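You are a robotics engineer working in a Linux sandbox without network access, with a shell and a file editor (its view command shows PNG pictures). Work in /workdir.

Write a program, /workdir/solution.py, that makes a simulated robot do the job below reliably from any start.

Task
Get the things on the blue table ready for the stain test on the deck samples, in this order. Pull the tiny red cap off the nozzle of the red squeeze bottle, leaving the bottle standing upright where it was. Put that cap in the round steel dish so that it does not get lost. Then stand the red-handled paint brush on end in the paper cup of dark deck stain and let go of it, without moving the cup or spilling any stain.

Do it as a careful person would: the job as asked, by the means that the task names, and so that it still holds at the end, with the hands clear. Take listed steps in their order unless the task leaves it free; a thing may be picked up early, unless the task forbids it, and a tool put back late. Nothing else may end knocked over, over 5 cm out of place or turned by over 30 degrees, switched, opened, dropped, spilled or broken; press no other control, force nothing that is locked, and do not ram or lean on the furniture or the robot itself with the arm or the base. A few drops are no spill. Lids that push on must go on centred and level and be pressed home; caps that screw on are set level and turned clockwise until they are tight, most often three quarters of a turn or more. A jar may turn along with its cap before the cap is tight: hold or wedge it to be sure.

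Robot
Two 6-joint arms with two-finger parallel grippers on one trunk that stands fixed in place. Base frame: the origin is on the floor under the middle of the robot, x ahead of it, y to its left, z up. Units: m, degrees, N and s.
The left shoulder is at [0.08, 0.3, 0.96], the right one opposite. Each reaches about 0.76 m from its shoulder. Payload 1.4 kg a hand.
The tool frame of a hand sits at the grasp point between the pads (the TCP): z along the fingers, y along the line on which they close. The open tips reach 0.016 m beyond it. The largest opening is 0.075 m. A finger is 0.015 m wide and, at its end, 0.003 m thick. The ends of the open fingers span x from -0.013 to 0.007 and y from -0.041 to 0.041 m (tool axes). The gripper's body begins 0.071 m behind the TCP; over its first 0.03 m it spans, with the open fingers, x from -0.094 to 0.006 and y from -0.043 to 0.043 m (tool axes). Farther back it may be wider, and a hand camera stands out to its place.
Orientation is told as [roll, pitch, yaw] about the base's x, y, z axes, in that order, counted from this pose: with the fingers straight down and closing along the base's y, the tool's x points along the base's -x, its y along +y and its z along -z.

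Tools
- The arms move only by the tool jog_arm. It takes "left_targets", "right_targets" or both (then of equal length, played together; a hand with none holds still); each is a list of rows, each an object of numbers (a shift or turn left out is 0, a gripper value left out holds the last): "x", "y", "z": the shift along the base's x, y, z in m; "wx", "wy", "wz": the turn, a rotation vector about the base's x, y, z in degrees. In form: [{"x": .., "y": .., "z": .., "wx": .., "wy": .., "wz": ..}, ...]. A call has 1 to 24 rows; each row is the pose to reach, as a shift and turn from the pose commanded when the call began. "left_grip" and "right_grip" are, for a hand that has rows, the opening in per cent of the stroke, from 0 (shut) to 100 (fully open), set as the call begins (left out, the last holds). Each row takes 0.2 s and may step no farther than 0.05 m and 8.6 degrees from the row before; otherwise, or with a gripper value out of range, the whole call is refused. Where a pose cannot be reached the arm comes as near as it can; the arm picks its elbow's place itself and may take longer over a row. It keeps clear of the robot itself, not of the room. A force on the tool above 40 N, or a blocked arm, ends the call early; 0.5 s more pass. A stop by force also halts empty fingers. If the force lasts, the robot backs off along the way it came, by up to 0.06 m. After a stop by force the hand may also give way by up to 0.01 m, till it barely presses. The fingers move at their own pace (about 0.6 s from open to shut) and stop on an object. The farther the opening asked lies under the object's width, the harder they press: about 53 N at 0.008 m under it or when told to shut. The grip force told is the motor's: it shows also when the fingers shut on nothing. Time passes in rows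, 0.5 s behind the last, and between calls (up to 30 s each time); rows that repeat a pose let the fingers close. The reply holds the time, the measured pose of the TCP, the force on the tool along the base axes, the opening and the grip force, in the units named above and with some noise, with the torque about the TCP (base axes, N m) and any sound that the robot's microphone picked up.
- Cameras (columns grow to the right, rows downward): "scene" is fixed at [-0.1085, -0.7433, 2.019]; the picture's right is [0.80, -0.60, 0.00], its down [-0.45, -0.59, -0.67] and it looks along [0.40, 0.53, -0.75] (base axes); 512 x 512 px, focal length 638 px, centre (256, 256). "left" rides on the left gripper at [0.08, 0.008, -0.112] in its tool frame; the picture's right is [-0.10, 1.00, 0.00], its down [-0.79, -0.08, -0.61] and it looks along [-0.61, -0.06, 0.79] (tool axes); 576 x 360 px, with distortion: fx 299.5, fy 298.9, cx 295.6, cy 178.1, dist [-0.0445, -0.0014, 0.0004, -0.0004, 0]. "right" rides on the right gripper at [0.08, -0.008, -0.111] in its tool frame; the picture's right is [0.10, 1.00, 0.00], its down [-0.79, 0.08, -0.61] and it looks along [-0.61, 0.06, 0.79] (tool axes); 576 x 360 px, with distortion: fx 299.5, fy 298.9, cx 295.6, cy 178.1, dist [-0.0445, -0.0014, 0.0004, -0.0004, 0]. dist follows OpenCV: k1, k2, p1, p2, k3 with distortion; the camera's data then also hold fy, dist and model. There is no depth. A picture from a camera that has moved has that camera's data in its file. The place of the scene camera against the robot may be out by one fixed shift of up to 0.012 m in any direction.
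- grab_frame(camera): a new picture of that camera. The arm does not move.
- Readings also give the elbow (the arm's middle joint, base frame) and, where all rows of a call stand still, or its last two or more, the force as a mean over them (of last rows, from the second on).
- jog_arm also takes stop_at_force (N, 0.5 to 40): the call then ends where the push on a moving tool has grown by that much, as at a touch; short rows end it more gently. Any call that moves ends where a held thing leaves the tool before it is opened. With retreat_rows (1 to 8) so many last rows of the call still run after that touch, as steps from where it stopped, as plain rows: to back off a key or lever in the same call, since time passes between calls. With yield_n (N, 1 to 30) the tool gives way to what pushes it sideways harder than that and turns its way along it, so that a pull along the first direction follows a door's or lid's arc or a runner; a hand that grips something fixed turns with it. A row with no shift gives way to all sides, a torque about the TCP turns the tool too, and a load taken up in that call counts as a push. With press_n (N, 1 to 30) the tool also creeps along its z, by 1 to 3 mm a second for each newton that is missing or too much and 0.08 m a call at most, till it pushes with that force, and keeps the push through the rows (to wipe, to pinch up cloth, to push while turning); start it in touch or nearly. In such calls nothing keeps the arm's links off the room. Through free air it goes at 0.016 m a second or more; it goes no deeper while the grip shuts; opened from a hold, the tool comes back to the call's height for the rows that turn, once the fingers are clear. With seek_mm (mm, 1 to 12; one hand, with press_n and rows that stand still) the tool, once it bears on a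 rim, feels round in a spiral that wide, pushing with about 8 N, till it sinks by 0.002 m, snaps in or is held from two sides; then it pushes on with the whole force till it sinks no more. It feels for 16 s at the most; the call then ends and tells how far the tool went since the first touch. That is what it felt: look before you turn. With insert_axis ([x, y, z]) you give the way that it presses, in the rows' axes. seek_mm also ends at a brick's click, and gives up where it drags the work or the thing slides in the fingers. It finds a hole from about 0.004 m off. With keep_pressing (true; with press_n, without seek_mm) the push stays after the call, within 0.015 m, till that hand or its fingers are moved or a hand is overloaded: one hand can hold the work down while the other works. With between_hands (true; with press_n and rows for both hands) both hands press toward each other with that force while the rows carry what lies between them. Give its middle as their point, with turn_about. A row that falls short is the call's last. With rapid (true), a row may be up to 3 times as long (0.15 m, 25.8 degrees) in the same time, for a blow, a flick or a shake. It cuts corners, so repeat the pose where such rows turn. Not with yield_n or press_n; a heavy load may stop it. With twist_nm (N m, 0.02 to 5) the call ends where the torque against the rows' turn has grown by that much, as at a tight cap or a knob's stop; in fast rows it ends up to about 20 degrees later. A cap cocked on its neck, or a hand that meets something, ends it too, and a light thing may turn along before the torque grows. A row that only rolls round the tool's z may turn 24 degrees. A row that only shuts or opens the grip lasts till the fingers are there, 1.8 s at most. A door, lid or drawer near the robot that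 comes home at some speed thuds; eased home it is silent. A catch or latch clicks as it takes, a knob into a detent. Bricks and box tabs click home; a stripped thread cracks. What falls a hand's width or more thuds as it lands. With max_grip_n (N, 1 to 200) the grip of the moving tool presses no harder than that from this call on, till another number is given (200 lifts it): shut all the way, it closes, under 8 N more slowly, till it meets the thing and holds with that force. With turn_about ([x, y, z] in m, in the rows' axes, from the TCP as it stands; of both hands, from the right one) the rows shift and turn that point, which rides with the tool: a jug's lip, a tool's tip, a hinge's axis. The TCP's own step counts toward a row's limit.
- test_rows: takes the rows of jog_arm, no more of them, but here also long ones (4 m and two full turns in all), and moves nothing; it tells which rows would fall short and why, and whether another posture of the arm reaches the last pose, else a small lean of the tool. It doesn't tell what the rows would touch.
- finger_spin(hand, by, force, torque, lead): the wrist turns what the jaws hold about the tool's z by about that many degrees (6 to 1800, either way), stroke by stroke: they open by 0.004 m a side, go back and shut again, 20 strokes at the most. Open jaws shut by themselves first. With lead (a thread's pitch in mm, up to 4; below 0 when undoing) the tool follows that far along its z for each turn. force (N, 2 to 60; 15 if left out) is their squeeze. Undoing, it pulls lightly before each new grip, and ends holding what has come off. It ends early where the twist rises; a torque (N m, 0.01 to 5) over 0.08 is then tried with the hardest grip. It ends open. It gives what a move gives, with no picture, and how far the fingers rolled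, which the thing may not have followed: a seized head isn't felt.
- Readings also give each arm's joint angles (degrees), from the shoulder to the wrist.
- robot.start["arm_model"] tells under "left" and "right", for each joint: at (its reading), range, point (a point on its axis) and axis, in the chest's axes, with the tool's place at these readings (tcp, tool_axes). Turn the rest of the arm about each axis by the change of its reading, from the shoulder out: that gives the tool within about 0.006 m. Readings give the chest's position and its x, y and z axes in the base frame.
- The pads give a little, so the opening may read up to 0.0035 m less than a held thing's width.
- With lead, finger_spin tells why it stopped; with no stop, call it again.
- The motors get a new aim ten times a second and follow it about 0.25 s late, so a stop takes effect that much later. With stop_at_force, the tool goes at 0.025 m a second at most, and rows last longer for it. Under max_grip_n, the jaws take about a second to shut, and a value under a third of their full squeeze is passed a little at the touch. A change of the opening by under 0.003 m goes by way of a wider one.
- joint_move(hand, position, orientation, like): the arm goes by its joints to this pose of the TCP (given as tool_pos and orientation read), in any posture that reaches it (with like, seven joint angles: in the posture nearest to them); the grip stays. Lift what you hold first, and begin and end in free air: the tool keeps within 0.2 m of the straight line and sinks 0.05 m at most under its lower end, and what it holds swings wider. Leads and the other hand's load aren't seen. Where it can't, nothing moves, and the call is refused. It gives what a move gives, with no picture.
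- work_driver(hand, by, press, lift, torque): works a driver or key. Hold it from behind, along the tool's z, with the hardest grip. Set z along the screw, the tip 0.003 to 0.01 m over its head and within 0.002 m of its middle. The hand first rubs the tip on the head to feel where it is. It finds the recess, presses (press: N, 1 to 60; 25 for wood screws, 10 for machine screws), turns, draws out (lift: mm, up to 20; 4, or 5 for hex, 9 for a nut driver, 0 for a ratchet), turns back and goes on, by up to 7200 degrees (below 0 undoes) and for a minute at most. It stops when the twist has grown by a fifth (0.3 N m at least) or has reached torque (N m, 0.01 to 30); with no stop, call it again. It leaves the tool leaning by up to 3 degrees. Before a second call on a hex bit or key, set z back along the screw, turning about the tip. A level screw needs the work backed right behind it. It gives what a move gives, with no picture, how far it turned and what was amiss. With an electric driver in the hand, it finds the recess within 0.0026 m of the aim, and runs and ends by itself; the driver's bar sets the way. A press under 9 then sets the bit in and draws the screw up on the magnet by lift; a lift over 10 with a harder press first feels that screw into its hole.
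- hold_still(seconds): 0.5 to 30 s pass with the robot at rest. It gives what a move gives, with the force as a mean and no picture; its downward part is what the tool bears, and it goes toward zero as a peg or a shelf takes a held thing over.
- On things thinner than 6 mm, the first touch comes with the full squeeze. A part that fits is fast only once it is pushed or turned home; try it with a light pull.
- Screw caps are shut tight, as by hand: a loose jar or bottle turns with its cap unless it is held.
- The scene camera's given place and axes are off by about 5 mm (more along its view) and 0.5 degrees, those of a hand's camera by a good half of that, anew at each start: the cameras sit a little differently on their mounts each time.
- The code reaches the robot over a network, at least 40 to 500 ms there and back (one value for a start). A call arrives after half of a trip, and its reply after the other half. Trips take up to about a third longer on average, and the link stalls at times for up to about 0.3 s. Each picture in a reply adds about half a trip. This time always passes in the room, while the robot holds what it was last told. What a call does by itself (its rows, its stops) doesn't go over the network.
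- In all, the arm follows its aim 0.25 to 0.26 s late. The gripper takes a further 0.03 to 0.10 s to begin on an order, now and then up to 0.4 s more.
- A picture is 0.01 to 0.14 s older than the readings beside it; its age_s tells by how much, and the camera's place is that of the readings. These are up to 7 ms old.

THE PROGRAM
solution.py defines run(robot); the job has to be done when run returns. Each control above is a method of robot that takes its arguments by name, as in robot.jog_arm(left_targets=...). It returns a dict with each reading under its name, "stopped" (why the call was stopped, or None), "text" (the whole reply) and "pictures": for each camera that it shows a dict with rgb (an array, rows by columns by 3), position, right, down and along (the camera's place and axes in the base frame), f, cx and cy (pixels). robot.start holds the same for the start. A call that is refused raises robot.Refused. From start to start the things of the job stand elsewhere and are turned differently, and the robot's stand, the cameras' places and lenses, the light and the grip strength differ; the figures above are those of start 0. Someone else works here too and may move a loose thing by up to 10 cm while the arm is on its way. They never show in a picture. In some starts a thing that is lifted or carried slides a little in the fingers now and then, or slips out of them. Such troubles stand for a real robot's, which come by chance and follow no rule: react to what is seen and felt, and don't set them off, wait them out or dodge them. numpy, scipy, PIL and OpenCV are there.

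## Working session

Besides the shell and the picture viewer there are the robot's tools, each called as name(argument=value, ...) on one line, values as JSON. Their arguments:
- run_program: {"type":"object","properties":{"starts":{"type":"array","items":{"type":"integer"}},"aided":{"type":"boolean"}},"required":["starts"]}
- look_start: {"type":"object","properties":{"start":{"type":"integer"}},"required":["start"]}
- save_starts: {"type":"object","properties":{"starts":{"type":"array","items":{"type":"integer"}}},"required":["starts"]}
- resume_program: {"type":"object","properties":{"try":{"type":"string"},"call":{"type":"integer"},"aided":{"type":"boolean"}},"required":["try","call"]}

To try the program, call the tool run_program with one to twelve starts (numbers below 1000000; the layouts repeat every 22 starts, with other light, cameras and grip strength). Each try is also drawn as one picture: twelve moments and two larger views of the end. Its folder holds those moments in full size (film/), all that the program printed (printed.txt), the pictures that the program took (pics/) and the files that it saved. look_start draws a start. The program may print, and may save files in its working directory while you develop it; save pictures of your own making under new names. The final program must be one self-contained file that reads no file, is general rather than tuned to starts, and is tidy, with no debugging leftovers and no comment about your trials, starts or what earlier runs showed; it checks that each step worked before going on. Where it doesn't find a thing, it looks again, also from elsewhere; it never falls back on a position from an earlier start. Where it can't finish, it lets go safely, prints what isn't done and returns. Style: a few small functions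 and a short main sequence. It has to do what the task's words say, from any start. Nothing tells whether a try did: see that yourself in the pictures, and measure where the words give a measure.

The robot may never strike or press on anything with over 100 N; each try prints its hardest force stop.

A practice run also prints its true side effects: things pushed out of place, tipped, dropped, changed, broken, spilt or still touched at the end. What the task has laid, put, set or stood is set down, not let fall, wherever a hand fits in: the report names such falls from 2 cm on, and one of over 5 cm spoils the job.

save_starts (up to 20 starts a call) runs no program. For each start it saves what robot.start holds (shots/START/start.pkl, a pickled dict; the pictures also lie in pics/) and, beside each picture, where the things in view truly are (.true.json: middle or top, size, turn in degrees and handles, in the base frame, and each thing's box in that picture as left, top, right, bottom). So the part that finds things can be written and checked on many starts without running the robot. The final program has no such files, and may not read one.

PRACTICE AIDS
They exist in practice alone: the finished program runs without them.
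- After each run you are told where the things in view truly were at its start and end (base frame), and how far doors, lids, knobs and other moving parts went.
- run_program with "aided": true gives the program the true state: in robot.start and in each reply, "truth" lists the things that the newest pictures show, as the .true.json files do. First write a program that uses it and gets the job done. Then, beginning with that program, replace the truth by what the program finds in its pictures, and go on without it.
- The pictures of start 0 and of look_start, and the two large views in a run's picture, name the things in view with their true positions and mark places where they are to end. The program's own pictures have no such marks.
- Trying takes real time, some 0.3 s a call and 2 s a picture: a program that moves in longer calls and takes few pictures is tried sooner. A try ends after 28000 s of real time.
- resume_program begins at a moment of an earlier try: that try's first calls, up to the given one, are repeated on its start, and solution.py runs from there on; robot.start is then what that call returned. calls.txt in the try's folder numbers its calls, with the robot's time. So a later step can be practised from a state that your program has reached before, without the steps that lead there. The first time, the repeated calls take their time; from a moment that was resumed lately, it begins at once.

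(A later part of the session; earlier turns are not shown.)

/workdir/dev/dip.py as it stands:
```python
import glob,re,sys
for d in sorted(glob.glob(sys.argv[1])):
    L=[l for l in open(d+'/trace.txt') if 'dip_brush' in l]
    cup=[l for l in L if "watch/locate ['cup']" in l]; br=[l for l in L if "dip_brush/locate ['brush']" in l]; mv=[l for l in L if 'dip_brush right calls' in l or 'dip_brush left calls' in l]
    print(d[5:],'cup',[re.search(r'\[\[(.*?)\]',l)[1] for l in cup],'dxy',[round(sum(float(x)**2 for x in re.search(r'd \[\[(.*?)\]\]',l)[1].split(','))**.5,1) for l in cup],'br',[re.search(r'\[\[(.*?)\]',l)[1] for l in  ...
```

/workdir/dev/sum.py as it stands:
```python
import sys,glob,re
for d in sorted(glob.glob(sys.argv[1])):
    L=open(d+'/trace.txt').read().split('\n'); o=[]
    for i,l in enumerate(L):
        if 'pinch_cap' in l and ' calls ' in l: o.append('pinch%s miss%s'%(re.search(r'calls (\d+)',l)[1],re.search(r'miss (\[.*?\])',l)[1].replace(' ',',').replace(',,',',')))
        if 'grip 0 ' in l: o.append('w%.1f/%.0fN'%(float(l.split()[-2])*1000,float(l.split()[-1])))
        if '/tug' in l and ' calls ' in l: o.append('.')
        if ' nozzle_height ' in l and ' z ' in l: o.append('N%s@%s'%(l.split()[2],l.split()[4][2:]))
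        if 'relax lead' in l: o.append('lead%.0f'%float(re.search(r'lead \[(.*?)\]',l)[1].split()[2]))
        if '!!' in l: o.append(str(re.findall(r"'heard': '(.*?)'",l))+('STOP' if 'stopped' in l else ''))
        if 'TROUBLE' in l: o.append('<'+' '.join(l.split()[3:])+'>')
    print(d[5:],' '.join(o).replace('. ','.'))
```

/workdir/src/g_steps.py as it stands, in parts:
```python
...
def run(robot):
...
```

run_program(starts=[110,111,112,113,114,115,116,117,118,120,121,122])

```text
start 110: the program ran to its end; ended at 240 s after 138 calls; force stops 0; side effects: none; picture: runs/039_start110/film.png
truly, at the start (base frame, m): red squeeze bottle middle [0.727, 0.015, 1.006], turned -180.0 degrees; nozzle cap middle [0.727, 0.015, 1.119], turned -180.0 degrees; steel parts dish middle [0.454, 0.183, 0.921], turned 121.0 degrees; paint brush middle [0.442, -0.085, 0.908], turned -28.0 degrees; stain cup top [0.634, -0.24, 0.905], turned 45.0 degrees
truly, at the end (base frame, m): red squeeze bottle middle [0.727, 0.015, 1.006], turned 180.0 degrees; nozzle cap middle [0.445, 0.186, 0.918], turned -87.0 degrees; steel parts dish middle [0.454, 0.183, 0.921], turned 121.0 degrees; paint brush middle [0.664, -0.236, 1.009], turned -173.0 degrees; stain cup top [0.634, -0.24, 0.905], turned 45.0 degrees
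truly, parts that move: drill direction switch slides from 0 (shut) to 6 (open) mm: 0 at the start, 0 to 0 on the way, 0 at the end; drill clutch ring turns from 0 (shut) to 330 (open) degrees: 210 at the start, 210 to 210 on the way, 210 at the end; drill trigger slides from 0 (shut) to 8 (open) mm: -0 at the start, -0 to -0 on the way, -0 at the end; drill chuck turns from 0 (shut) to 360 (open) degrees: 0 at the start, 0 to 0 on the way, 0 at the end; stain remover spray trigger turns from 0 (shut) to 20 (open) degrees: -0 at the start, -0 to -0 on the way, -0 at the end
at call 74: Could not yet stand the brush in the cup: the brush has been moved.
All done.

start 111: the program ran to its end; ended at 180 s after 124 calls; force stops 0; side effects: none; picture: runs/039_start111/film.png
truly, at the start (base frame, m): red squeeze bottle middle [0.579, 0.17, 1.006], turned -95.0 degrees; steel parts dish middle [0.37, 0.238, 0.921], turned -93.0 degrees; paint brush middle [0.447, 0.004, 0.908], turned -38.0 degrees; cup of deck stain middle [0.518, -0.217, 0.956], turned -170.0 degrees
truly, at the end (base frame, m): red squeeze bottle middle [0.579, 0.17, 1.006], turned -95.0 degrees; steel parts dish middle [0.37, 0.238, 0.921], turned -93.0 degrees; paint brush middle [0.546, -0.21, 1.01], turned -166.0 degrees; stain cup top [0.518, -0.217, 0.905], turned -170.0 degrees
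truly, parts that move: drill chuck turns from 0 (shut) to 360 (open) degrees: 0 at the start, 0 to 0 on the way, 0 at the end; drill clutch ring turns from 0 (shut) to 330 (open) degrees: 210 at the start, 210 to 210 on the way, 210 at the end; drill direction switch slides from 0 (shut) to 6 (open) mm: 0 at the start, 0 to 0 on the way, 0 at the end; drill trigger slides from 0 (shut) to 8 (open) mm: -0 at the start, -0 to -0 on the way, -0 at the end
at call 66: Could not yet stand the brush in the cup: the brush has been moved.
All done.

start 112: the program ran to its end; ended at 147 s after 112 calls; force stops 0; side effects: none; picture: runs/039_start112/film.png
truly, at the start (base frame, m): red squeeze bottle middle [0.788, 0.303, 1.006], turned 23.0 degrees; steel parts dish middle [0.451, 0.174, 0.921], turned -96.0 degrees; paint brush middle [0.448, -0.069, 0.908], turned -129.0 degrees; cup of deck stain middle [0.647, -0.199, 0.956], turned -50.0 degrees
truly, at the end (base frame, m): red squeeze bottle middle [0.788, 0.303, 1.006], turned 23.0 degrees; steel parts dish middle [0.451, 0.174, 0.921], turned -96.0 degrees; paint brush middle [0.676, -0.192, 1.009], turned -167.0 degrees; stain cup top [0.647, -0.199, 0.905], turned -50.0 degrees
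truly, parts that move: drill chuck turns from 0 (shut) to 360 (open) degrees: 0 at the start, 0 to 0 on the way, 0 at the end; drill clutch ring turns from 0 (shut) to 330 (open) degrees: 210 at the start, 210 to 210 on the way, 210 at the end; drill direction switch slides from 0 (shut) to 6 (open) mm: 0 at the start, 0 to 0 on the way, 0 at the end; stain remover spray trigger turns from 0 (shut) to 20 (open) degrees: -0 at the start, -0 to -0 on the way, -0 at the end
All done.

start 113: the program ran to its end; ended at 197 s after 135 calls; force stops 0; side effects: none; picture: runs/039_start113/film.png
truly, at the start (base frame, m): red squeeze bottle middle [0.665, 0.147, 1.006], turned -76.0 degrees; nozzle cap middle [0.665, 0.147, 1.119], turned -76.0 degrees; steel parts dish middle [0.512, 0.15, 0.921], turned -69.0 degrees; paint brush middle [0.403, -0.072, 0.908], turned -114.0 degrees; stain cup top [0.552, -0.142, 0.905], turned 77.0 degrees
truly, at the end (base frame, m): red squeeze bottle middle [0.665, 0.147, 1.006], turned -76.0 degrees; nozzle cap middle [0.516, 0.146, 0.92], turned -134.0 degrees; steel parts dish middle [0.512, 0.15, 0.921], turned -69.0 degrees; paint brush middle [0.575, -0.161, 1.009], turned 141.0 degrees
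truly, parts that move: drill clutch ring turns from 0 (shut) to 330 (open) degrees: 210 at the start, 210 to 210 on the way, 210 at the end; drill chuck turns from 0 (shut) to 360 (open) degrees: 0 at the start, 0 to 0 on the way, 0 at the end; drill direction switch slides from 0 (shut) to 6 (open) mm: 0 at the start, 0 to 0 on the way, 0 at the end; drill trigger slides from 0 (shut) to 8 (open) mm: -0 at the start, -0 to -0 on the way, -0 at the end
at call 67: Could not yet stand the brush in the cup: the brush has been moved.
All done.

start 114: the program ran to its end; ended at 172 s after 114 calls; force stops 0; side effects: none; picture: runs/039_start114/film.png
truly, at the start (base frame, m): red squeeze bottle middle [0.723, 0.073, 1.006], turned 103.0 degrees; nozzle cap middle [0.723, 0.073, 1.119], turned 103.0 degrees; steel parts dish middle [0.381, 0.248, 0.921], turned -48.0 degrees; paint brush middle [0.4, -0.124, 0.908], turned -97.0 degrees; stain cup top [0.669, -0.198, 0.905], turned -17.0 degrees
truly, at the end (base frame, m): red squeeze bottle middle [0.723, 0.073, 1.006], turned 103.0 degrees; steel parts dish middle [0.381, 0.248, 0.921], turned -48.0 degrees; paint brush middle [0.698, -0.194, 1.01], turned -171.0 degrees; stain cup top [0.669, -0.198, 0.905], turned -17.0 degrees
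truly, parts that move: drill direction switch slides from 0 (shut) to 6 (open) mm: 0 at the start, 0 to 0 on the way, 0 at the end; drill clutch ring turns from 0 (shut) to 330 (open) degrees: 210 at the start, 210 to 210 on the way, 210 at the end; drill trigger slides from 0 (shut) to 8 (open) mm: -0 at the start, -0 to -0 on the way, -0 at the end; drill chuck turns from 0 (shut) to 360 (open) degrees: 0 at the start, 0 to 0 on the way, 0 at the end; stain remover spray trigger turns from 0 (shut) to 20 (open) degrees: -0 at the start, -0 to -0 on the way, -0 at the end
All done.

start 115: the program ran to its end; ended at 157 s after 119 calls; force stops 0; side effects: none; picture: runs/039_start115/film.png
truly, at the start (base frame, m): red squeeze bottle middle [0.604, -0.018, 1.006], turned -77.0 degrees; nozzle cap middle [0.604, -0.018, 1.119], turned -77.0 degrees; steel parts dish middle [0.44, 0.014, 0.921], turned -155.0 degrees; paint brush middle [0.495, -0.246, 0.908], turned -138.0 degrees; stain cup top [0.526, -0.417, 0.905], turned -127.0 degrees; cup of deck stain middle [0.526, -0.417, 0.956], turned -127.0 degrees
truly, at the end (base frame, m): red squeeze bottle middle [0.604, -0.018, 1.006], turned -77.0 degrees; nozzle cap middle [0.445, 0.011, 0.92], turned -172.0 degrees; steel parts dish middle [0.44, 0.014, 0.921], turned -155.0 degrees; paint brush middle [0.555, -0.423, 1.009], turned 169.0 degrees; stain cup top [0.526, -0.417, 0.905], turned -127.0 degrees; cup of deck stain middle [0.526, -0.417, 0.956], turned -127.0 degrees
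truly, parts that move: drill clutch ring turns from 0 (shut) to 330 (open) degrees: 210 at the start, 210 to 210 on the way, 210 at the end; drill direction switch slides from 0 (shut) to 6 (open) mm: 0 at the start, 0 to 0 on the way, 0 at the end; drill chuck turns from 0 (shut) to 360 (open) degrees: 0 at the start, 0 to 0 on the way, 0 at the end; drill trigger slides from 0 (shut) to 8 (open) mm: -0 at the start, -0 to -0 on the way, -0 at the end
All done.

start 116: the program ran to its end; ended at 142 s after 111 calls; force stops 0; side effects: none; picture: runs/039_start116/film.png
truly, at the start (base frame, m): red squeeze bottle middle [0.747, -0.036, 1.006], turned -109.0 degrees; nozzle cap middle [0.747, -0.036, 1.119], turned -109.0 degrees; steel parts dish middle [0.471, 0.036, 0.921], turned -150.0 degrees; paint brush middle [0.431, -0.15, 0.908], turned -159.0 degrees; stain cup top [0.564, -0.356, 0.905], turned -120.0 degrees; cup of deck stain middle [0.564, -0.356, 0.956], turned -120.0 degrees
truly, at the end (base frame, m): red squeeze bottle middle [0.747, -0.036, 1.006], turned -109.0 degrees; nozzle cap middle [0.469, 0.036, 0.918], turned -47.0 degrees; steel parts dish middle [0.471, 0.036, 0.921], turned -150.0 degrees; paint brush middle [0.594, -0.358, 1.009], turned 176.0 degrees; stain cup top [0.564, -0.356, 0.905], turned -120.0 degrees
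truly, parts that move: drill direction switch slides from 0 (shut) to 6 (open) mm: 0 at the start, 0 to 0 on the way, 0 at the end; drill trigger slides from 0 (shut) to 8 (open) mm: -0 at the start, -0 to -0 on the way, -0 at the end; drill clutch ring turns from 0 (shut) to 330 (open) degrees: 210 at the start, 210 to 210 on the way, 210 at the end; drill chuck turns from 0 (shut) to 360 (open) degrees: 0 at the start, 0 to 0 on the way, 0 at the end
at call 46: Could not yet pull the cap off the bottle: the bottle is not where the right hand looks for it.
All done.

start 117: the program ran to its end; ended at 218 s after 154 calls; force stops 0; side effects: none; picture: runs/039_start117/film.png
truly, at the start (base frame, m): red squeeze bottle middle [0.698, 0.028, 1.006], turned 141.0 degrees; steel parts dish middle [0.392, 0.229, 0.921], turned 80.0 degrees; paint brush middle [0.468, -0.124, 0.908], turned -33.0 degrees; cup of deck stain middle [0.565, -0.3, 0.956], turned 87.0 degrees
truly, at the end (base frame, m): red squeeze bottle middle [0.697, 0.029, 1.006], turned 141.0 degrees; steel parts dish middle [0.392, 0.229, 0.921], turned 80.0 degrees; paint brush middle [0.596, -0.301, 1.009], turned 178.0 degrees; stain cup top [0.565, -0.3, 0.905], turned 88.0 degrees
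truly, parts that move: drill direction switch slides from 0 (shut) to 6 (open) mm: 0 at the start, 0 to 0 on the way, 0 at the end; drill clutch ring turns from 0 (shut) to 330 (open) degrees: 210 at the start, 210 to 210 on the way, 210 at the end; drill trigger slides from 0 (shut) to 8 (open) mm: -0 at the start, -0 to -0 on the way, -0 at the end; drill chuck turns from 0 (shut) to 360 (open) degrees: 0 at the start, 0 to 0 on the way, 0 at the end; stain remover spray trigger turns from 0 (shut) to 20 (open) degrees: -0 at the start, -0 to -0 on the way, -0 at the end
at call 82: Could not yet stand the brush in the cup: the brush slipped out of the fingers.
All done.

start 118: the program ran to its end; ended at 166 s after 115 calls; force stops 0; side effects: none; picture: runs/039_start118/film.png
truly, at the start (base frame, m): red squeeze bottle middle [0.679, 0.071, 1.006], turned -134.0 degrees; steel parts dish middle [0.433, 0.167, 0.921], turned -10.0 degrees; paint brush middle [0.494, -0.077, 0.908], turned -151.0 degrees; cup of deck stain middle [0.56, -0.338, 0.956], turned 126.0 degrees
truly, at the end (base frame, m): red squeeze bottle middle [0.679, 0.071, 1.006], turned -134.0 degrees; steel parts dish middle [0.433, 0.167, 0.921], turned -9.0 degrees; paint brush middle [0.589, -0.341, 1.01], turned 174.0 degrees; stain cup top [0.56, -0.338, 0.905], turned 126.0 degrees
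truly, parts that move: drill chuck turns from 0 (shut) to 360 (open) degrees: 0 at the start, 0 to 0 on the way, 0 at the end; drill clutch ring turns from 0 (shut) to 330 (open) degrees: 210 at the start, 210 to 210 on the way, 210 at the end; drill direction switch slides from 0 (shut) to 6 (open) mm: 0 at the start, 0 to 0 on the way, 0 at the end; drill trigger slides from 0 (shut) to 8 (open) mm: -0 at the start, -0 to -0 on the way, -0 at the end
at call 63: Could not yet stand the brush in the cup: the brush has been moved.
All done.

start 120: the program ran to its end; ended at 195 s after 118 calls; force stops 0; side effects: none; picture: runs/039_start120/film.png
truly, at the start (base frame, m): red squeeze bottle middle [0.704, 0.296, 1.006], turned -103.0 degrees; steel parts dish middle [0.525, 0.231, 0.921], turned 172.0 degrees; paint brush middle [0.377, -0.138, 0.908], turned 105.0 degrees; stain cup top [0.578, -0.197, 0.905], turned -7.0 degrees; cup of deck stain middle [0.578, -0.197, 0.956], turned -7.0 degrees
truly, at the end (base frame, m): red squeeze bottle middle [0.704, 0.296, 1.006], turned -103.0 degrees; steel parts dish middle [0.525, 0.231, 0.921], turned 172.0 degrees; paint brush middle [0.606, -0.19, 1.01], turned -166.0 degrees; stain cup top [0.578, -0.197, 0.905], turned -7.0 degrees
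truly, parts that move: drill chuck turns from 0 (shut) to 360 (open) degrees: 0 at the start, 0 to 0 on the way, 0 at the end; drill clutch ring turns from 0 (shut) to 330 (open) degrees: 210 at the start, 210 to 210 on the way, 210 at the end; drill trigger slides from 0 (shut) to 8 (open) mm: -0 at the start, -0 to -0 on the way, -0 at the end; drill direction switch slides from 0 (shut) to 6 (open) mm: 0 at the start, 0 to 0 on the way, 0 at the end
at call 67: Could not yet stand the brush in the cup: the brush has been moved.
All done.

start 121: the program ran to its end; ended at 184 s after 137 calls; force stops 0; side effects: none; picture: runs/039_start121/film.png
truly, at the start (base frame, m): red squeeze bottle middle [0.801, 0.212, 1.006], turned -88.0 degrees; nozzle cap middle [0.801, 0.212, 1.119], turned -88.0 degrees; steel parts dish middle [0.42, 0.071, 0.921], turned -146.0 degrees; paint brush middle [0.508, -0.166, 0.908], turned -144.0 degrees; stain cup top [0.697, -0.241, 0.905], turned -149.0 degrees; cup of deck stain middle [0.697, -0.241, 0.956], turned -149.0 degrees
truly, at the end (base frame, m): red squeeze bottle middle [0.801, 0.212, 1.006], turned -88.0 degrees; nozzle cap middle [0.411, 0.075, 0.92], turned -106.0 degrees; steel parts dish middle [0.42, 0.071, 0.921], turned -146.0 degrees; paint brush middle [0.726, -0.237, 1.01], turned -172.0 degrees; stain cup top [0.697, -0.241, 0.905], turned -149.0 degrees
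truly, parts that move: drill chuck turns from 0 (shut) to 360 (open) degrees: 0 at the start, 0 to 0 on the way, 0 at the end; drill clutch ring turns from 0 (shut) to 330 (open) degrees: 210 at the start, 210 to 210 on the way, 210 at the end; drill direction switch slides from 0 (shut) to 6 (open) mm: 0 at the start, 0 to 0 on the way, 0 at the end; stain remover spray trigger turns from 0 (shut) to 20 (open) degrees: -0 at the start, -0 to -0 on the way, -0 at the end
at call 69: Could not yet stand the brush in the cup: the brush has been moved.
All done.

start 122: the program ran to its end; ended at 194 s after 141 calls; force stops 0; side effects: none; picture: runs/039_start122/film.png
truly, at the start (base frame, m): red squeeze bottle middle [0.654, 0.133, 1.006], turned -92.0 degrees; nozzle cap middle [0.654, 0.133, 1.119], turned -92.0 degrees; steel parts dish middle [0.455, 0.199, 0.921], turned -87.0 degrees; paint brush middle [0.43, -0.055, 0.908], turned 110.0 degrees; stain cup top [0.686, -0.322, 0.905], turned -122.0 degrees; cup of deck stain middle [0.686, -0.322, 0.956], turned -122.0 degrees
truly, at the end (base frame, m): red squeeze bottle middle [0.654, 0.133, 1.006], turned -92.0 degrees; nozzle cap middle [0.461, 0.201, 0.92], turned -122.0 degrees; steel parts dish middle [0.455, 0.199, 0.921], turned -87.0 degrees; paint brush middle [0.716, -0.324, 1.009], turned 177.0 degrees; stain cup top [0.686, -0.322, 0.905], turned -122.0 degrees
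truly, parts that move: drill chuck turns from 0 (shut) to 360 (open) degrees: 0 at the start, 0 to 0 on the way, 0 at the end; drill clutch ring turns from 0 (shut) to 330 (open) degrees: 210 at the start, 210 to 210 on the way, 210 at the end; drill direction switch slides from 0 (shut) to 6 (open) mm: 0 at the start, 0 to 0 on the way, 0 at the end; drill trigger slides from 0 (shut) to 8 (open) mm: -0 at the start, -0 to -0 on the way, -0 at the end; stain remover spray trigger turns from 0 (shut) to 20 (open) degrees: -0 at the start, -0 to -0 on the way, -0 at the end
at call 72: Could not yet stand the brush in the cup: the brush has been moved.
All done.
```

```bash
cd /workdir; python3 dev/sum.py 'runs/039_*'; python3 dev/dip.py 'runs/039_*'; grep -n "TROUBLE" -B8 runs/039_start116/trace.txt | cut -c1-260; echo; grep -n "TROUBLE" -B12 -A12 runs/039_start117/trace.txt | cut -c1-260
```

```text
039_start110 pinch1 miss[,0.8,0.7,-0.2] w6.8/34N N-10.7@23.8 ['pop'] .N-30.7@43.9 .lead-6 <the brush has been moved> w24.9/53N lead-16
039_start111 pinch1 miss[,0.1,-0.5,-1.4] w6.9/36N N-9.5@22.3 ['pop'] .N-17.9@30.7 .lead-4 <the brush has been moved> w24.7/55N lead-2
039_start112 pinch1 miss[,0.4,-0.9,-0.6] w7.2/36N N-6.6@20.1 ['pop'] .N-20.8@35.0 .lead-6 w23.2/57N lead2
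039_start113 pinch1 miss[,0.,-0.5,-0.7] w6.8/34N N-9.3@22.5 ['pop'] .N-21.4@34.5 .lead-5 <the brush has been moved> w23.9/51N lead-19
039_start114 pinch3 miss[,1.1,-0.4,-0.6] w7.2/37N N-8.8@21.7 ['pop'] .N-20.7@34.5 .lead-5 w24.0/57N lead-3
039_start115 pinch6 miss[,0.7,0.1,-0.7] w6.5/36N N-11.1@24.8 ['pop'] ..N-26.3@40.3 .lead-4 w23.3/56N lead-3
039_start116 pinch0 miss[-1.5,-0.4,-1.4] w6.9/33N N-5.9@19.5 ['pop'] ..N-13.6@27.8 .<the bottle is not where the right hand looks for it> lead-0 w23.6/60N lead-3
039_start117 pinch6 miss[,0.9,-0.5,-0.5] w6.6/32N N-10.3@24.2 ['pop'] .N-20.9@34.8 .lead-4 w23.7/50N []STOP <the brush slipped out of the fingers> w24.1/50N lead-1
039_start118 pinch0 miss[-0.3,-1.1,-1.1] w7.4/34N N-7.6@20.4 ['pop'] .N-16.8@30.3 .lead-4 <the brush has been moved> w24.0/55N lead-2
039_start120 pinch2 miss[-0.2,0.2,0.5] w7.1/35N N-10.2@23.4 ['pop'] .N-17.8@31.3 .lead-4 <the brush has been moved> w23.7/54N lead-4
039_start121 pinch5 miss[,0.6,-0.,,0.3] w6.9/38N N-8.3@22.3 .['pop'] .N-42.3@55.0 .lead-5 <the brush has been moved> w23.5/58N lead-20
039_start122 pinch5 miss[,0.7,-1.,,0.1] w6.3/35N N-11.2@25.0 ['pop'] .N-25.7@39.9 .lead-5 <the brush has been moved> w24.4/57N lead-10
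039_start110 cup ['0.86', '0.83', '0.8', '0.77', '0.82', '0.8'] dxy [0.1, 0.0, 0.0, 0.1, 0.1, 0.3] br ['0.6', '0.7', '0.64', '0.69', '0.68'] dz [1.3, -1.6, 1.5, -0.6, 1.2] miss [0.6, 0.1, -0.1, -0.7, 1.4, 0.1] ['-15.8']
039_start111 cup ['0.93', '0.91', '0.83', '0.83', '0.86', '0.87'] dxy [0.3, 0.1, 0.0, 0.4, 0.1, 0.1] br ['0.74', '0.71', '0.65', '0.7', '0.74'] dz [-4.9, -0.1, 1.1, -1.4, 1.0] miss [0.2, 1.5, 0.4, -0.6, 1.6, -0.4] ['-2.2']
039_start112 cup ['0.9', '0.87', '0.83', '0.79', '0.83', '0.8'] dxy [0.0, 0.4, 0.3, 0.2, 0.1, 0.3] br ['0.62', '0.76', '0.62', '0.73', '0.74'] dz [-0.4, -0.6, 2.8, -2.2, 2.1] miss [-1.2, -1.0, 1.3, -0.9, 0.6, 0.0] ['2.']
039_start113 cup ['0.83', '0.87', '0.84', '0.82', '0.81', '0.81'] dxy [0.3, 0.0, 0.3, 0.1, 0.0, 0.1] br ['0.6', '0.68', '0.75', '0.79', '0.64'] dz [-3.0, -1.1, 2.0, -1.3, 1.2] miss [2.8, 0.1, -1.7, -0.5, 1.6, -6.9] ['-18.8']
039_start114 cup ['0.73', '0.78', '0.75', '0.72', '0.72', '0.74'] dxy [0.1, 1.6, 0.1, 0.0, 0.0, 1.5] br ['0.66', '0.85', '0.69', '0.74', '0.7'] dz [1.4, 0.2, 0.7, -0.2, 0.1] miss [-1.5, -0.0, -1.3, -1.8, 1.6, -5.5] ['-3.2']
039_start115 cup ['0.84', '0.84', '0.84', '0.82', '0.89', '0.82'] dxy [0.5, 0.7, 0.1, 0.1, 0.1, 0.9] br ['0.71', '0.63', '0.77', '0.72', '0.72'] dz [-1.5, 0.6, 0.4, 0.0, 1.6] miss [1.2, -1.7, 1.4, -0.5, 1.9, -1.1] ['-2.9']
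039_start116 cup ['0.86', '0.87', '0.8', '0.8', '0.79', '0.81'] dxy [0.8, 0.1, 0.1, 0.1, 0.1, 0.2] br ['0.72', '0.69', '0.74', '0.78', '0.69'] dz [4.5, -0.1, 0.5, -1.2, 1.1] miss [1.7, 0.1, -0.6, -1.1, 0.9, -1.2] ['-3.3']
039_start117 cup ['0.91', '0.9', '0.82', '0.82', '0.84', '0.85'] dxy [0.4, 0.7, 0.1, 0.0, 0.1, 0.5] br ['0.69', '0.76', '0.67', '0.72', '0.73'] dz [-0.1, -0.9, 1.4, -0.0, -0.7] miss [-0.9, 1.0, 1.3, -0.2, 0.2, -1.4] ['-0.7']
039_start118 cup ['0.88', '0.88', '0.87', '0.87', '0.87', '0.84'] dxy [0.1, 0.1, 0.1, 0.1, 0.2, 0.3] br ['0.76', '0.64', '0.71', '0.76', '0.75'] dz [-0.1, -2.3, 2.8, -0.5, -0.1] miss [-0.9, 0.8, 0.7, -0.9, -0.2, -1.9] ['-2.2']
039_start120 cup ['0.87', '0.84', '0.81', '0.8', '0.85', '0.84'] dxy [0.0, 0.1, 0.1, 0.0, 0.1, 0.2] br ['0.65', '0.69', '0.67', '0.65', '0.71'] dz [-7.3, -0.7, 1.4, -0.0, 0.9] miss [0.8, 0.5, 0.4, -0.9, 0.5, -2.1] ['-4.1']
039_start121 cup ['0.78', '0.74', '0.7', '0.71', '0.72', '0.75'] dxy [0.3, 0.1, 0.1, 0.0, 0.3, 0.7] br ['0.66', '0.72', '0.7', '0.71', '0.67'] dz [-2.1, -0.6, 0.7, -1.7, 1.0] miss [-0.9, 1.0, 1.1, -1.8, 2.1, -5.0] ['-19.7']
039_start122 cup ['0.87', '0.85', '0.78', '0.78', '0.79', '0.81'] dxy [0.1, 0.1, 0.0, 0.4, 0.1, 0.5] br ['0.68', '0.71', '0.66', '0.61', '0.65'] dz [-2.1, 0.1, -0.8, 0.3, 0.6] miss [1.1, 0.3, -1.5, -1.7, 1.2, -4.1] ['-9.6']
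27-40 pull_cap/tug/nozzle_height/nozzle_height ['bottle'] [[0.86]] d [[-1.8, -0.8, 1.3]]
28-40 nozzle_height -13.6 z 1127.8
29-42 pull_cap/tug right calls 2 miss [1.  0.4 0.4] [ 0.2 -0.2  0.1] F [2.9, 1.4, -2.4] t 61.1 w 0.0069
30-43 pull_cap right calls 1 miss [-0.1 -0.1  4.8] [ 0.2 -0.1 -0. ] F [-0.3, -0.2, -0.5] t 62.4 w 0.0069
31-44 pull_cap right calls 1 miss [-0.5 -0.4  9.1] [ 0.2 -1.4  0.2] F [4.2, 1.4, 0.6] t 65.4 w 0.0069
32-46 pull_cap/watch/locate ['bottle'] [[0.55], [0.65]] d [[-0.9, -1.4, 0.0]] [ 0.8 -2.9  3.  -1.7 -0.2  1. ]
33-46 pull_cap/watch/locate/find ['bottle'] [[0.65]] d [[-0.7, -0.8, 0.0]]
34-46 pull_cap/watch/locate ['bottle'] [[0.53], [0.65]] d [[-0.0, -0.0, 0.0]] [ 0.8 -2.9  3.  -1.7 -0.2  1. ]
35:46 TROUBLE pull_cap/watch the bottle is not where the right hand looks for it

52-66 stand_brush/fetch_brush/pick_brush/reach_down right grip 0.055 0.0548 0.0
53-70 stand_brush/fetch_brush/pick_brush/reach_down/watch/locate ['brush'] [[1.0], [0.91]] d [[-0.4, -0.1, 0.0]] [ 1.5 -0.1  0.3 -0.6  1.5  0.1]
54-72 stand_brush/fetch_brush/pick_brush/reach_down right calls 2 miss [ 0.2  0.9 -1.3] [-0.4  0.   0.3] F [0.0, -0.2, 1.1] t 104.0 w 0.0548
55-74 stand_brush/fetch_brush/pick_brush/reach_down/watch/locate ['brush'] [[1.0], [0.83]] d [[-0.1, -0.2, 0.0]] [ 1.5  0.1  0.3 -0.6  0.7  0.1]
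56-75 stand_brush/fetch_brush/pick_brush/reach_down right calls 1 miss [0.5 1.6 1.2] [ 0.1  0.3 -0.3] F [-1.5, -0.3, 0.5] t 105.7 w 0.0548
57-77 stand_brush/fetch_brush/pick_brush/reach_down/watch/locate ['brush'] [[0.96], [0.72]] d [[0.1, 0.1, 0.0]] [ 1.3  0.1  0.2 -0.6  0.3  0.1]
58-78 stand_brush/fetch_brush/pick_brush/reach_down right calls 1 miss [ 1.7  1.2 -0.5] [ 0.2 -0.3 -0. ] F [0.6, 1.2, 2.5] t 107.3 w 0.0548
59-79 stand_brush/fetch_brush/pick_brush right grip 0 0.0237 50.1
60-81 stand_brush/dip_brush/refresh/locate ['bottle'] [[1.0]] d [[0.1, -0.0, 0.0]]
61-81 stand_brush/dip_brush/refresh/locate ['dish'] [[0.59]] d [[-0.6, 0.4, 0.0]]
62-81 stand_brush/dip_brush/refresh/locate ['cup'] [[1.0]] d [[-0.0, 0.0, 0.0]]
63-82 !! stand_brush/dip_brush/travel/follow/jog {'stopped': 'stopped in row 1 (right hand): the held thing left the tool; the commanded pose is now the measured one'}
64:82 TROUBLE stand_brush/dip_brush/travel/follow/jog the brush slipped out of the fingers
65-83 stand_clear left grip 0.045 0.0446 0.1
66-84 stand_clear right grip 0.045 0.0446 0.1
67-87 stand_brush/require/refresh/locate ['bottle'] [[1.0]] d [[-0.1, 0.0, 0.0]]
68-87 stand_brush/require/refresh/locate ['dish'] [[1.0]] d [[0.5, -0.4, 0.0]]
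69-87 stand_brush/require/refresh/locate ['cup'] [[1.0]] d [[0.0, -0.0, 0.0]]
70-88 brush_in_cup False
71-89 stand_brush/fetch_brush/require/refresh/locate ['bottle'] [[1.0]] d [[-0.0, -0.0, 0.0]]
72-89 stand_brush/fetch_brush/require/refresh/locate ['dish'] [[1.0]] d [[-0.0, -0.0, 0.0]]
73-89 stand_brush/fetch_brush/require/refresh/locate ['cup'] [[1.0]] d [[-0.0, -0.0, 0.0]]
74-104 stand_brush/fetch_brush/require/find ['brush'] [[0.71]] d [[2.4, 2.0, 0.0]]
75-105 stand_brush/fetch_brush/pick_brush/reach_down right grip 0.055 0.0546 0.1
76-109 stand_brush/fetch_brush/pick_brush/reach_down/watch/locate ['brush'] [[1.0], [0.9]] d [[-0.6, 0.1, 0.0]] [ 0.9  0.3  0.2 -0.7  0.5  0.1]
```

View /workdir/runs/039_start117/film.png

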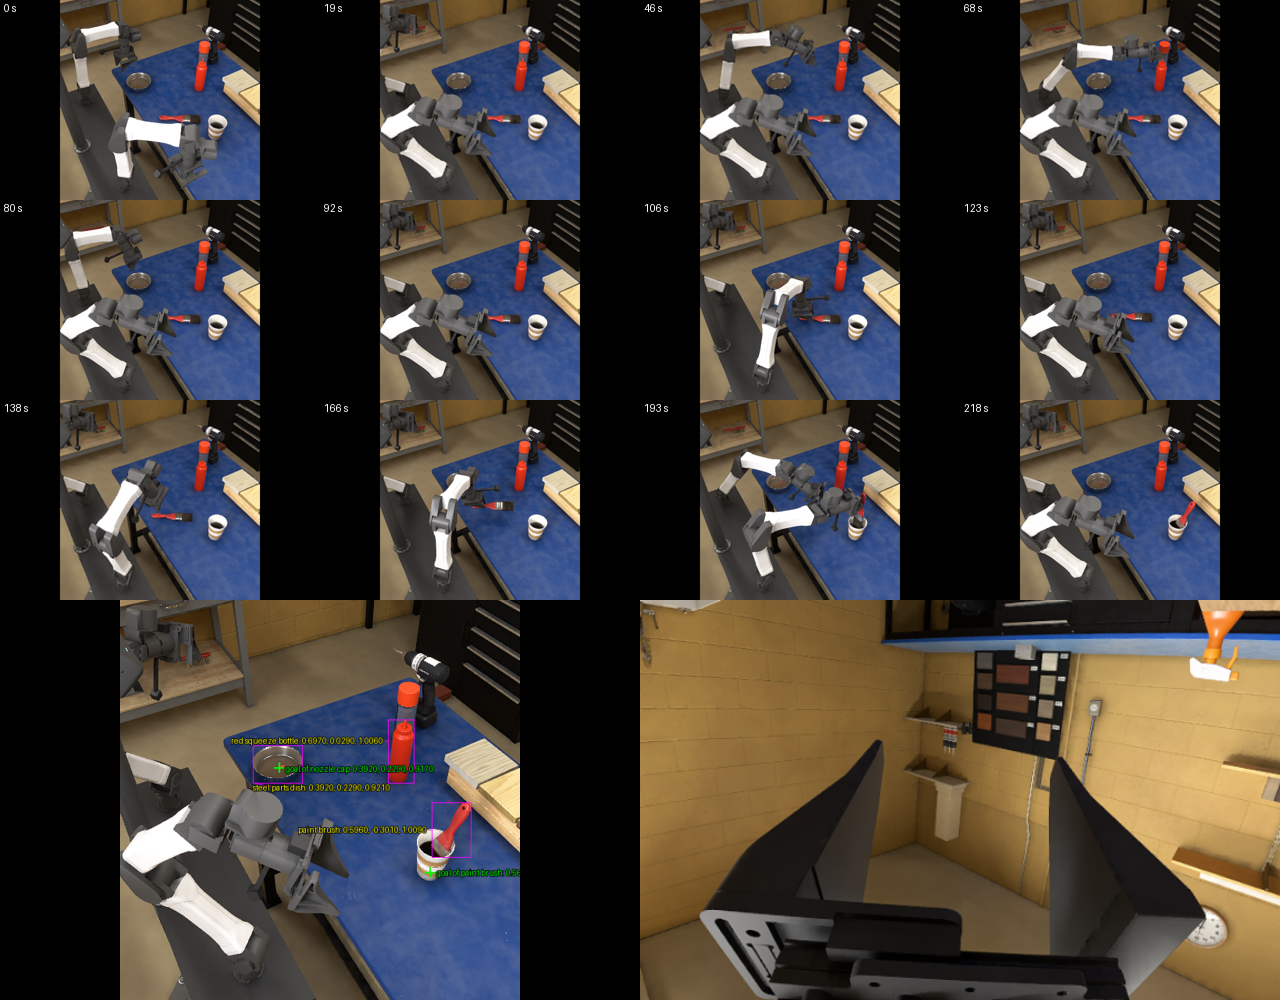

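```bash
cd /workdir; ls runs/039_start116/pics | head -80 | tr '\n' ' '; echo; cat dev/sheet.py; for d in runs/039_*; do echo $d $(grep specks $d/trace.txt | head -2 | cut -c1-120); done; grep -h "pull_cap/watch/locate " runs/039_*/trace.txt | awk '{print $4,$5}' | tr '\n' ' '
```

```text
000_left.json 000_left.png 000_right.json 000_right.png 000_scene.json 000_scene.png 004_scene.json 004_scene.png 006_left.json 006_left.png 007_left.json 007_left.png 010_left.json 010_left.png 012_left.json 012_left.png 016_right.json 016_right.png 017_right.json 017_right.png 020_right.json 020_right.png 022_right.json 022_right.png 025_scene.json 025_scene.png 029_right.json 029_right.png 030_scene.json 030_scene.png 033_right.json 033_right.png 034_scene.json 034_scene.png 036_right.json 036_right.png 037_scene.json 037_scene.png 040_right.json 040_right.png 041_scene.json 041_scene.png 043_right.json 043_right.png 047_right.json 047_right.png 053_right.json 053_right.png 054_scene.json 054_scene.png 055_scene.json 055_scene.png 057_right.json 057_right.png 058_scene.json 058_scene.png 066_right.json 066_right.png 067_scene.json 067_scene.png 069_scene.json 069_scene.png 070_scene.json 070_scene.png 074_right.json 074_right.png 075_scene.json 075_scene.png 077_right.json 077_right.png 078_scene.json 078_scene.png 081_right.json 081_right.png 082_scene.json 082_scene.png 086_scene.json 086_scene.png 094_left.json 094_left.png 
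import sys,glob,cv2,numpy as np
# sheet.py out cols scale files...
out,cols,sc=sys.argv[1],int(sys.argv[2]),float(sys.argv[3]); ims=[]
for f in sys.argv[4:]:
    im=cv2.imread(f); im=cv2.resize(im,None,fx=sc,fy=sc,interpolation=cv2.INTER_AREA if sc<1 else cv2.INTER_CUBIC)
    cv2.putText(im,f.split('/')[-1][:-4],(3,14),0,.5,(0,255,255),1); ims.append(im)
H=max(i.shape[0] for i in ims);W=max(i.shape[1] for i in ims)
rows=[]
for k in range(0,len(ims),cols):
    b=ims[k:k+cols]; h=max(i.shape[0] for i in b); r=np.zeros((h,W*cols,3),np.uint8)
    for j,i in enumerate(b): r[:i.shape[0],j*W:j*W+i.shape[1]]=i
    rows.append(r)
cv2.imwrite(out,np.vstack(rows))
runs/039_start110 63 specks [([0.4501, 0.185, 0.917], 0.0)]
runs/039_start111 55 specks [([0.3996, 0.2267, 0.917], 0.0), ([0.891, 0.1325, 0.917], 0.38)]
runs/039_start112 55 specks [([0.4495, 0.1712, 0.917], 0.0)]
runs/039_start113 57 specks [([0.5292, 0.1387, 0.917], 0.0)]
runs/039_start114 59 specks [([0.3964, 0.2449, 0.917], 0.0), ([0.8946, 0.1515, 0.917], 0.42)]
runs/039_start115 61 specks [([0.4484, 0.0067, 0.917], 0.0), ([0.5621, -0.1598, 0.917], 0.62)]
runs/039_start116 58 specks [([0.528, -0.0981, 0.917], 0.71), ([0.4676, 0.0414, 0.917], 0.0), ([0.889, 0.1254, 0.917], 0.17)]
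runs/039_start117 62 specks [([0.3983, 0.2277, 0.917], 0.0)]
runs/039_start118 53 specks [([0.4638, 0.1561, 0.917], 0.0), ([0.6135, 0.3793, 0.917], 0.0), ([0.9302, 0.031, 0.917], 0.29)]
runs/039_start120 57 specks [([0.5322, 0.2171, 0.917], 0.0)]
runs/039_start121 59 specks [([0.4124, 0.082, 0.917], 0.0)]
runs/039_start122 62 specks [([0.4645, 0.1981, 0.917], 0.0)]
[[0.99], [1.0]] [[0.98], [1.0]] [[0.95], [1.0]] [[0.93], [1.0]] [[0.99], [1.0]] [[0.97], [1.0]] [[0.95], [1.0]] [[0.98], [0.97]] [[0.92], [0.78]] [[0.96], [1.0]] [[0.99], [1.0]] [[1.0], [1.0]] [[0.93], [0.93]] [[0.87], [0.75]] [[0.96], [1.0]] [[0.97], [1.0]] [[0.94], [1.0]] [[0.97], [1.0]] [[0.88], [0.92]] [[0.96], [1.0]] [[0.97], [0.99]] [[0.98], [0.99]] [[0.97], [0.99]] [[0.97], [0.9]] [[0.98], [1.0]] [[0.98], [0.94]] [[0.98], [0.94]] [[1.0], [0.9]] [[0.98], [0.81]] [[0.97], [0.95]] [[0.88], [0.66]] [[1.0], [0.66]] [[0.87], [0.67]] [[0.76], [0.69]] [[0.55], [0.65]] [[0.53], [0.65]] [[0.99], [1.0]] [[0.98], [1.0]] [[1.0], [1.0]] [[0.97], [0.83]] [[1.0], [1.0]] [[0.97], [1.0]] [[0.94], [1.0]] [[0.99], [0.93]] [[0.94], [0.74]] [[0.99], [1.0]] [[0.96], [1.0]] [[0.99], [1.0]] [[0.99], [1.0]] [[0.92], [0.92]] [[0.95], [1.0]] [[0.98], [0.91]] [[0.98], [0.91]] [[0.83], [0.91]] [[0.72], [0.91]] [[0.82], [0.9]] [[0.97], [1.0]] [[0.93], [1.0]] [[0.98], [0.95]] [[0.92], [0.8]] [[0.96], [1.0]] 
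```

```bash
cd /workdir; python3 dev/sheet.py dev/s.png 3 0.8 runs/039_start116/pics/{029_right,033_right,036_right,040_right,053_right,066_right}.png; sed -n 1,36p runs/039_start116/trace.txt | cut -c1-330; for s in 111 118 117; do n=$(grep specks runs/039_start$s/trace.txt | head -1 | cut -d' ' -f1); ls runs/039_start$s/pics/*.png | tr '\n' ' ' | sed 's#runs/039_start...\/pics/##g' | cut -c150-500; echo " <- $s $n"; done
```

```text
5 survey/look_around/calibrate ['finger', 'finger'] [[0.89, 0.74]] d [[0.0, 0.0, 0.0], [0.0, 0.0, 0.0]] [-3.6  0.9  2.7]
13 survey/look_around/calibrate ['finger', 'finger'] [[0.82, 0.86]] d [[0.0, 0.0, 0.0], [0.0, 0.0, 0.0]] [-3.1  2.4 -0.9]
19 survey/find ['bottle'] [[0.68]] d [[-0.2, 2.3, 0.0]]
19 survey/find ['dish'] [[1.0]] d [[2.4, -3.4, 0.0]]
19 survey/find ['cup'] [[1.0]] d [[2.2, 4.8, 0.0]]
19 survey/find ['brush'] [[0.99]] d [[0.7, 1.1, 0.0]]
19 survey ['bottle', 'dish', 'cup', 'brush'] [[0.67, 0.97, 1.0, 0.99], [1.0, 1.0, 0.32, 0.95], [0.03, 1.0, 0.25, 0.77], [0.25, 1.0, 0.98, 0.95], [0.89, 1.0, 0.55, 0.89], [0.38, 1.0, 0.94, 0.95], [0.99, 1.0, 0.0, 0.75]] d [[5.3, 14.5, 0.0], [8.0, 11.3, 0.0], [8.7, 14.4, 0.0], [10.6, 13.4, 0.0]] [-1.   0.1  0.5  1.8  1.3 -0.4] [ 1
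20 pull_cap/require/refresh/locate ['bottle'] [[0.66]] d [[0.1, 0.1, 0.0]]
20 pull_cap/require/refresh/locate ['dish'] [[0.97]] d [[-0.1, 0.1, 0.0]]
20 pull_cap/require/refresh/locate ['cup'] [[1.0]] d [[0.0, 0.3, 0.0]]
20 pull_cap/require/refresh/locate ['brush'] [[0.99]] d [[-0.5, -0.4, 0.0]]
21 pull_cap right grip 0.045 0.0452 0.2
24 pull_cap/watch/locate ['bottle'] [[0.88], [0.66]] d [[0.1, 0.1, 0.0]] [ 0.9 -1.4  1.  -1.6 -0.1  1.8]
26 pull_cap right calls 2 miss [ 0.5 -0.3  2. ] [-0.1 -0.4  0.2] F [-1.5, -0.9, 0.3] t 48.0 w 0.0452
28 pull_cap/watch/locate ['bottle'] [[1.0], [0.66]] d [[0.1, 0.0, 0.0]] [ 0.8 -1.5  1.3 -1.4 -0.1  1.5]
29 pull_cap right calls 1 miss [ 1.1  0.1 -0.2] [-0.3  0.3 -0.1] F [-11.2, -4.2, -0.2] t 50.0 w 0.0452
31 pull_cap/watch/locate ['bottle'] [[0.87], [0.67]] d [[0.3, 0.4, 0.0]] [ 0.8 -2.   2.3 -1.6 -0.2  1.1]
33 pull_cap right calls 2 miss [ 0.6 -0.   1.2] [ 0.3 -0.4  0.2] F [-1.5, -0.7, -0.5] t 52.2 w 0.0452
35 pull_cap/watch/locate ['bottle'] [[0.76], [0.69]] d [[0.6, 1.1, 0.0]] [ 0.8 -2.6  3.5 -1.4 -0.2  1.1]
35 pull_cap/pinch_cap right calls 0 miss [-1.5 -0.4 -1.4]
36 pull_cap/pinch_cap right grip 0 0.0069 32.6
37 pull_cap/tug/nozzle_height/nozzle_height ['bottle'] [[0.76]] d [[-1.0, 0.3, 0.5]]
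37 nozzle_height -5.9 z 1119.5
38 !! pull_cap/tug/move/move/follow/jog {'heard': 'pop'}
38 pull_cap/tug right calls 1 miss [  1.8   0.1 -15.3] [-0.4  2.1  0.2] F [-5.9, -2.1, -2.2] t 58.4 w 0.0069
39 pull_cap/tug right calls 1 miss [ 0.9  0.6 -0.7] [ 0.3 -0.2  0.1] F [-0.7, 0.2, -2.1] t 59.2 w 0.0069
40 pull_cap/tug/nozzle_height/nozzle_height ['bottle'] [[0.86]] d [[-1.8, -0.8, 1.3]]
40 nozzle_height -13.6 z 1127.8
42 pull_cap/tug right calls 2 miss [1.  0.4 0.4] [ 0.2 -0.2  0.1] F [2.9, 1.4, -2.4] t 61.1 w 0.0069
43 pull_cap right calls 1 miss [-0.1 -0.1  4.8] [ 0.2 -0.1 -0. ] F [-0.3, -0.2, -0.5] t 62.4 w 0.0069
44 pull_cap right calls 1 miss [-0.5 -0.4  9.1] [ 0.2 -1.4  0.2] F [4.2, 1.4, 0.6] t 65.4 w 0.0069
46 pull_cap/watch/locate ['bottle'] [[0.55], [0.65]] d [[-0.9, -1.4, 0.0]] [ 0.8 -2.9  3.  -1.7 -0.2  1. ]
46 pull_cap/watch/locate/find ['bottle'] [[0.65]] d [[-0.7, -0.8, 0.0]]
46 pull_cap/watch/locate ['bottle'] [[0.53], [0.65]] d [[-0.0, -0.0, 0.0]] [ 0.8 -2.9  3.  -1.7 -0.2  1. ]
46 TROUBLE pull_cap/watch the bottle is not where the right hand looks for it
47 put_cap_in_dish/require/refresh/locate ['bottle'] [[0.65]] d [[0.0, 0.0, 0.0]]
022_right.png 025_scene.png 029_left.png 030_scene.png 032_left.png 033_scene.png 035_left.png 036_scene.png 039_left.png 040_scene.png 044_left.png 046_left.png 051_left.png 052_scene.png 053_scene.png 055_left.png 056_scene.png 063_left.png 064_scene.png 066_scene.png 067_scene.png 072_right.png 073_scene.png 075_right.png 076_scene.png 081_scene.
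 <- 111 55
022_right.png 025_scene.png 029_left.png 030_scene.png 032_left.png 033_scene.png 035_left.png 036_scene.png 038_left.png 039_scene.png 041_left.png 044_left.png 049_left.png 050_scene.png 051_scene.png 053_left.png 054_scene.png 061_left.png 062_scene.png 064_scene.png 065_scene.png 069_right.png 070_scene.png 072_right.png 073_scene.png 076_scene.
 <- 118 53
022_right.png 025_scene.png 029_left.png 030_scene.png 032_left.png 033_scene.png 036_left.png 037_scene.png 041_left.png 042_scene.png 051_left.png 054_left.png 060_left.png 061_scene.png 062_scene.png 064_left.png 065_scene.png 071_left.png 072_scene.png 074_scene.png 075_scene.png 080_right.png 081_scene.png 084_right.png 085_scene.png 087_right.
 <- 117 62
```

View /workdir/dev/s.png

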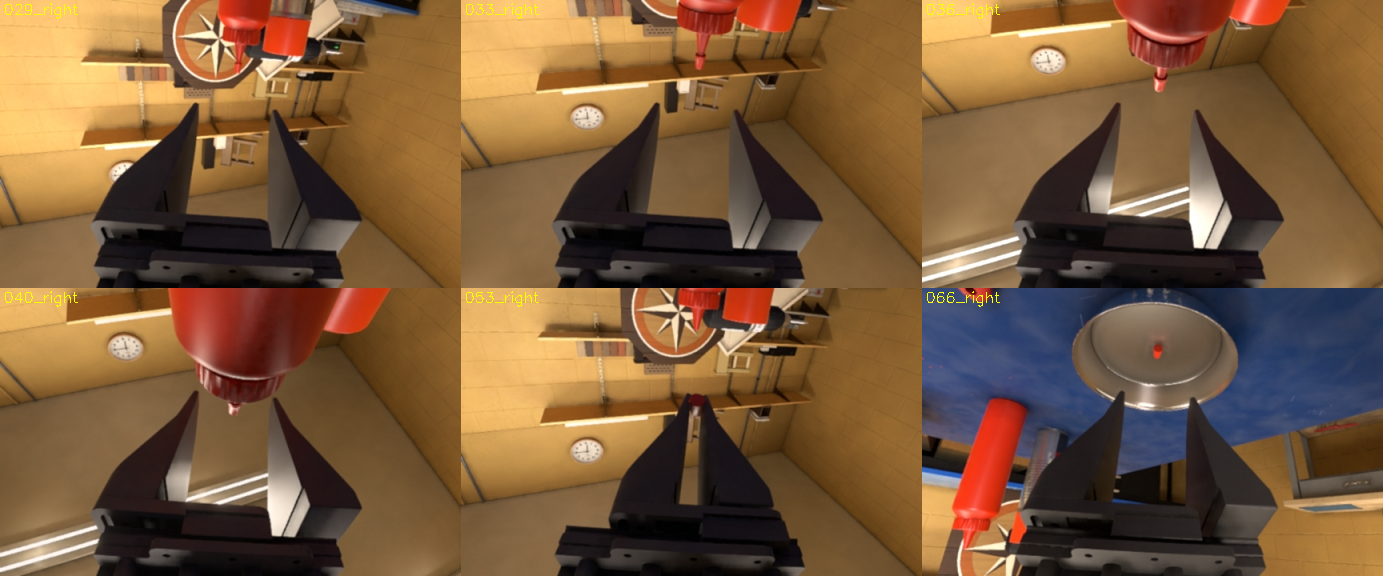

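```bash
cd /workdir; python3 - <<'EOF'
import glob,re,os,subprocess
fs=[]
for s in (111,112,114,117,118,120):
    d=f'runs/039_start{s}'
    n=int([l for l in open(d+'/trace.txt') if ' specks ' in l][0].split()[0])
    # the k-th grabbed picture
    import pickle
    L=pickle.load(open(d+'/log.pkl','rb'))
    k=sum(1 for i,(name,_,_) in enumerate(L) if name=='grab_frame' and i<=n-1)
    pics=[p for p in sorted(glob.glob(d+'/pics/*.png')) if '/000_' not in p]
    fs.append(pics[k-1])
print(fs)
subprocess.run(['python3','dev/sheet.py','dev/s.png','3','0.8',*fs])
EOF
```

```text
['runs/039_start111/pics/063_left.png', 'runs/039_start112/pics/063_left.png', 'runs/039_start114/pics/067_left.png', 'runs/039_start117/pics/071_left.png', 'runs/039_start118/pics/061_left.png', 'runs/039_start120/pics/065_left.png']
```

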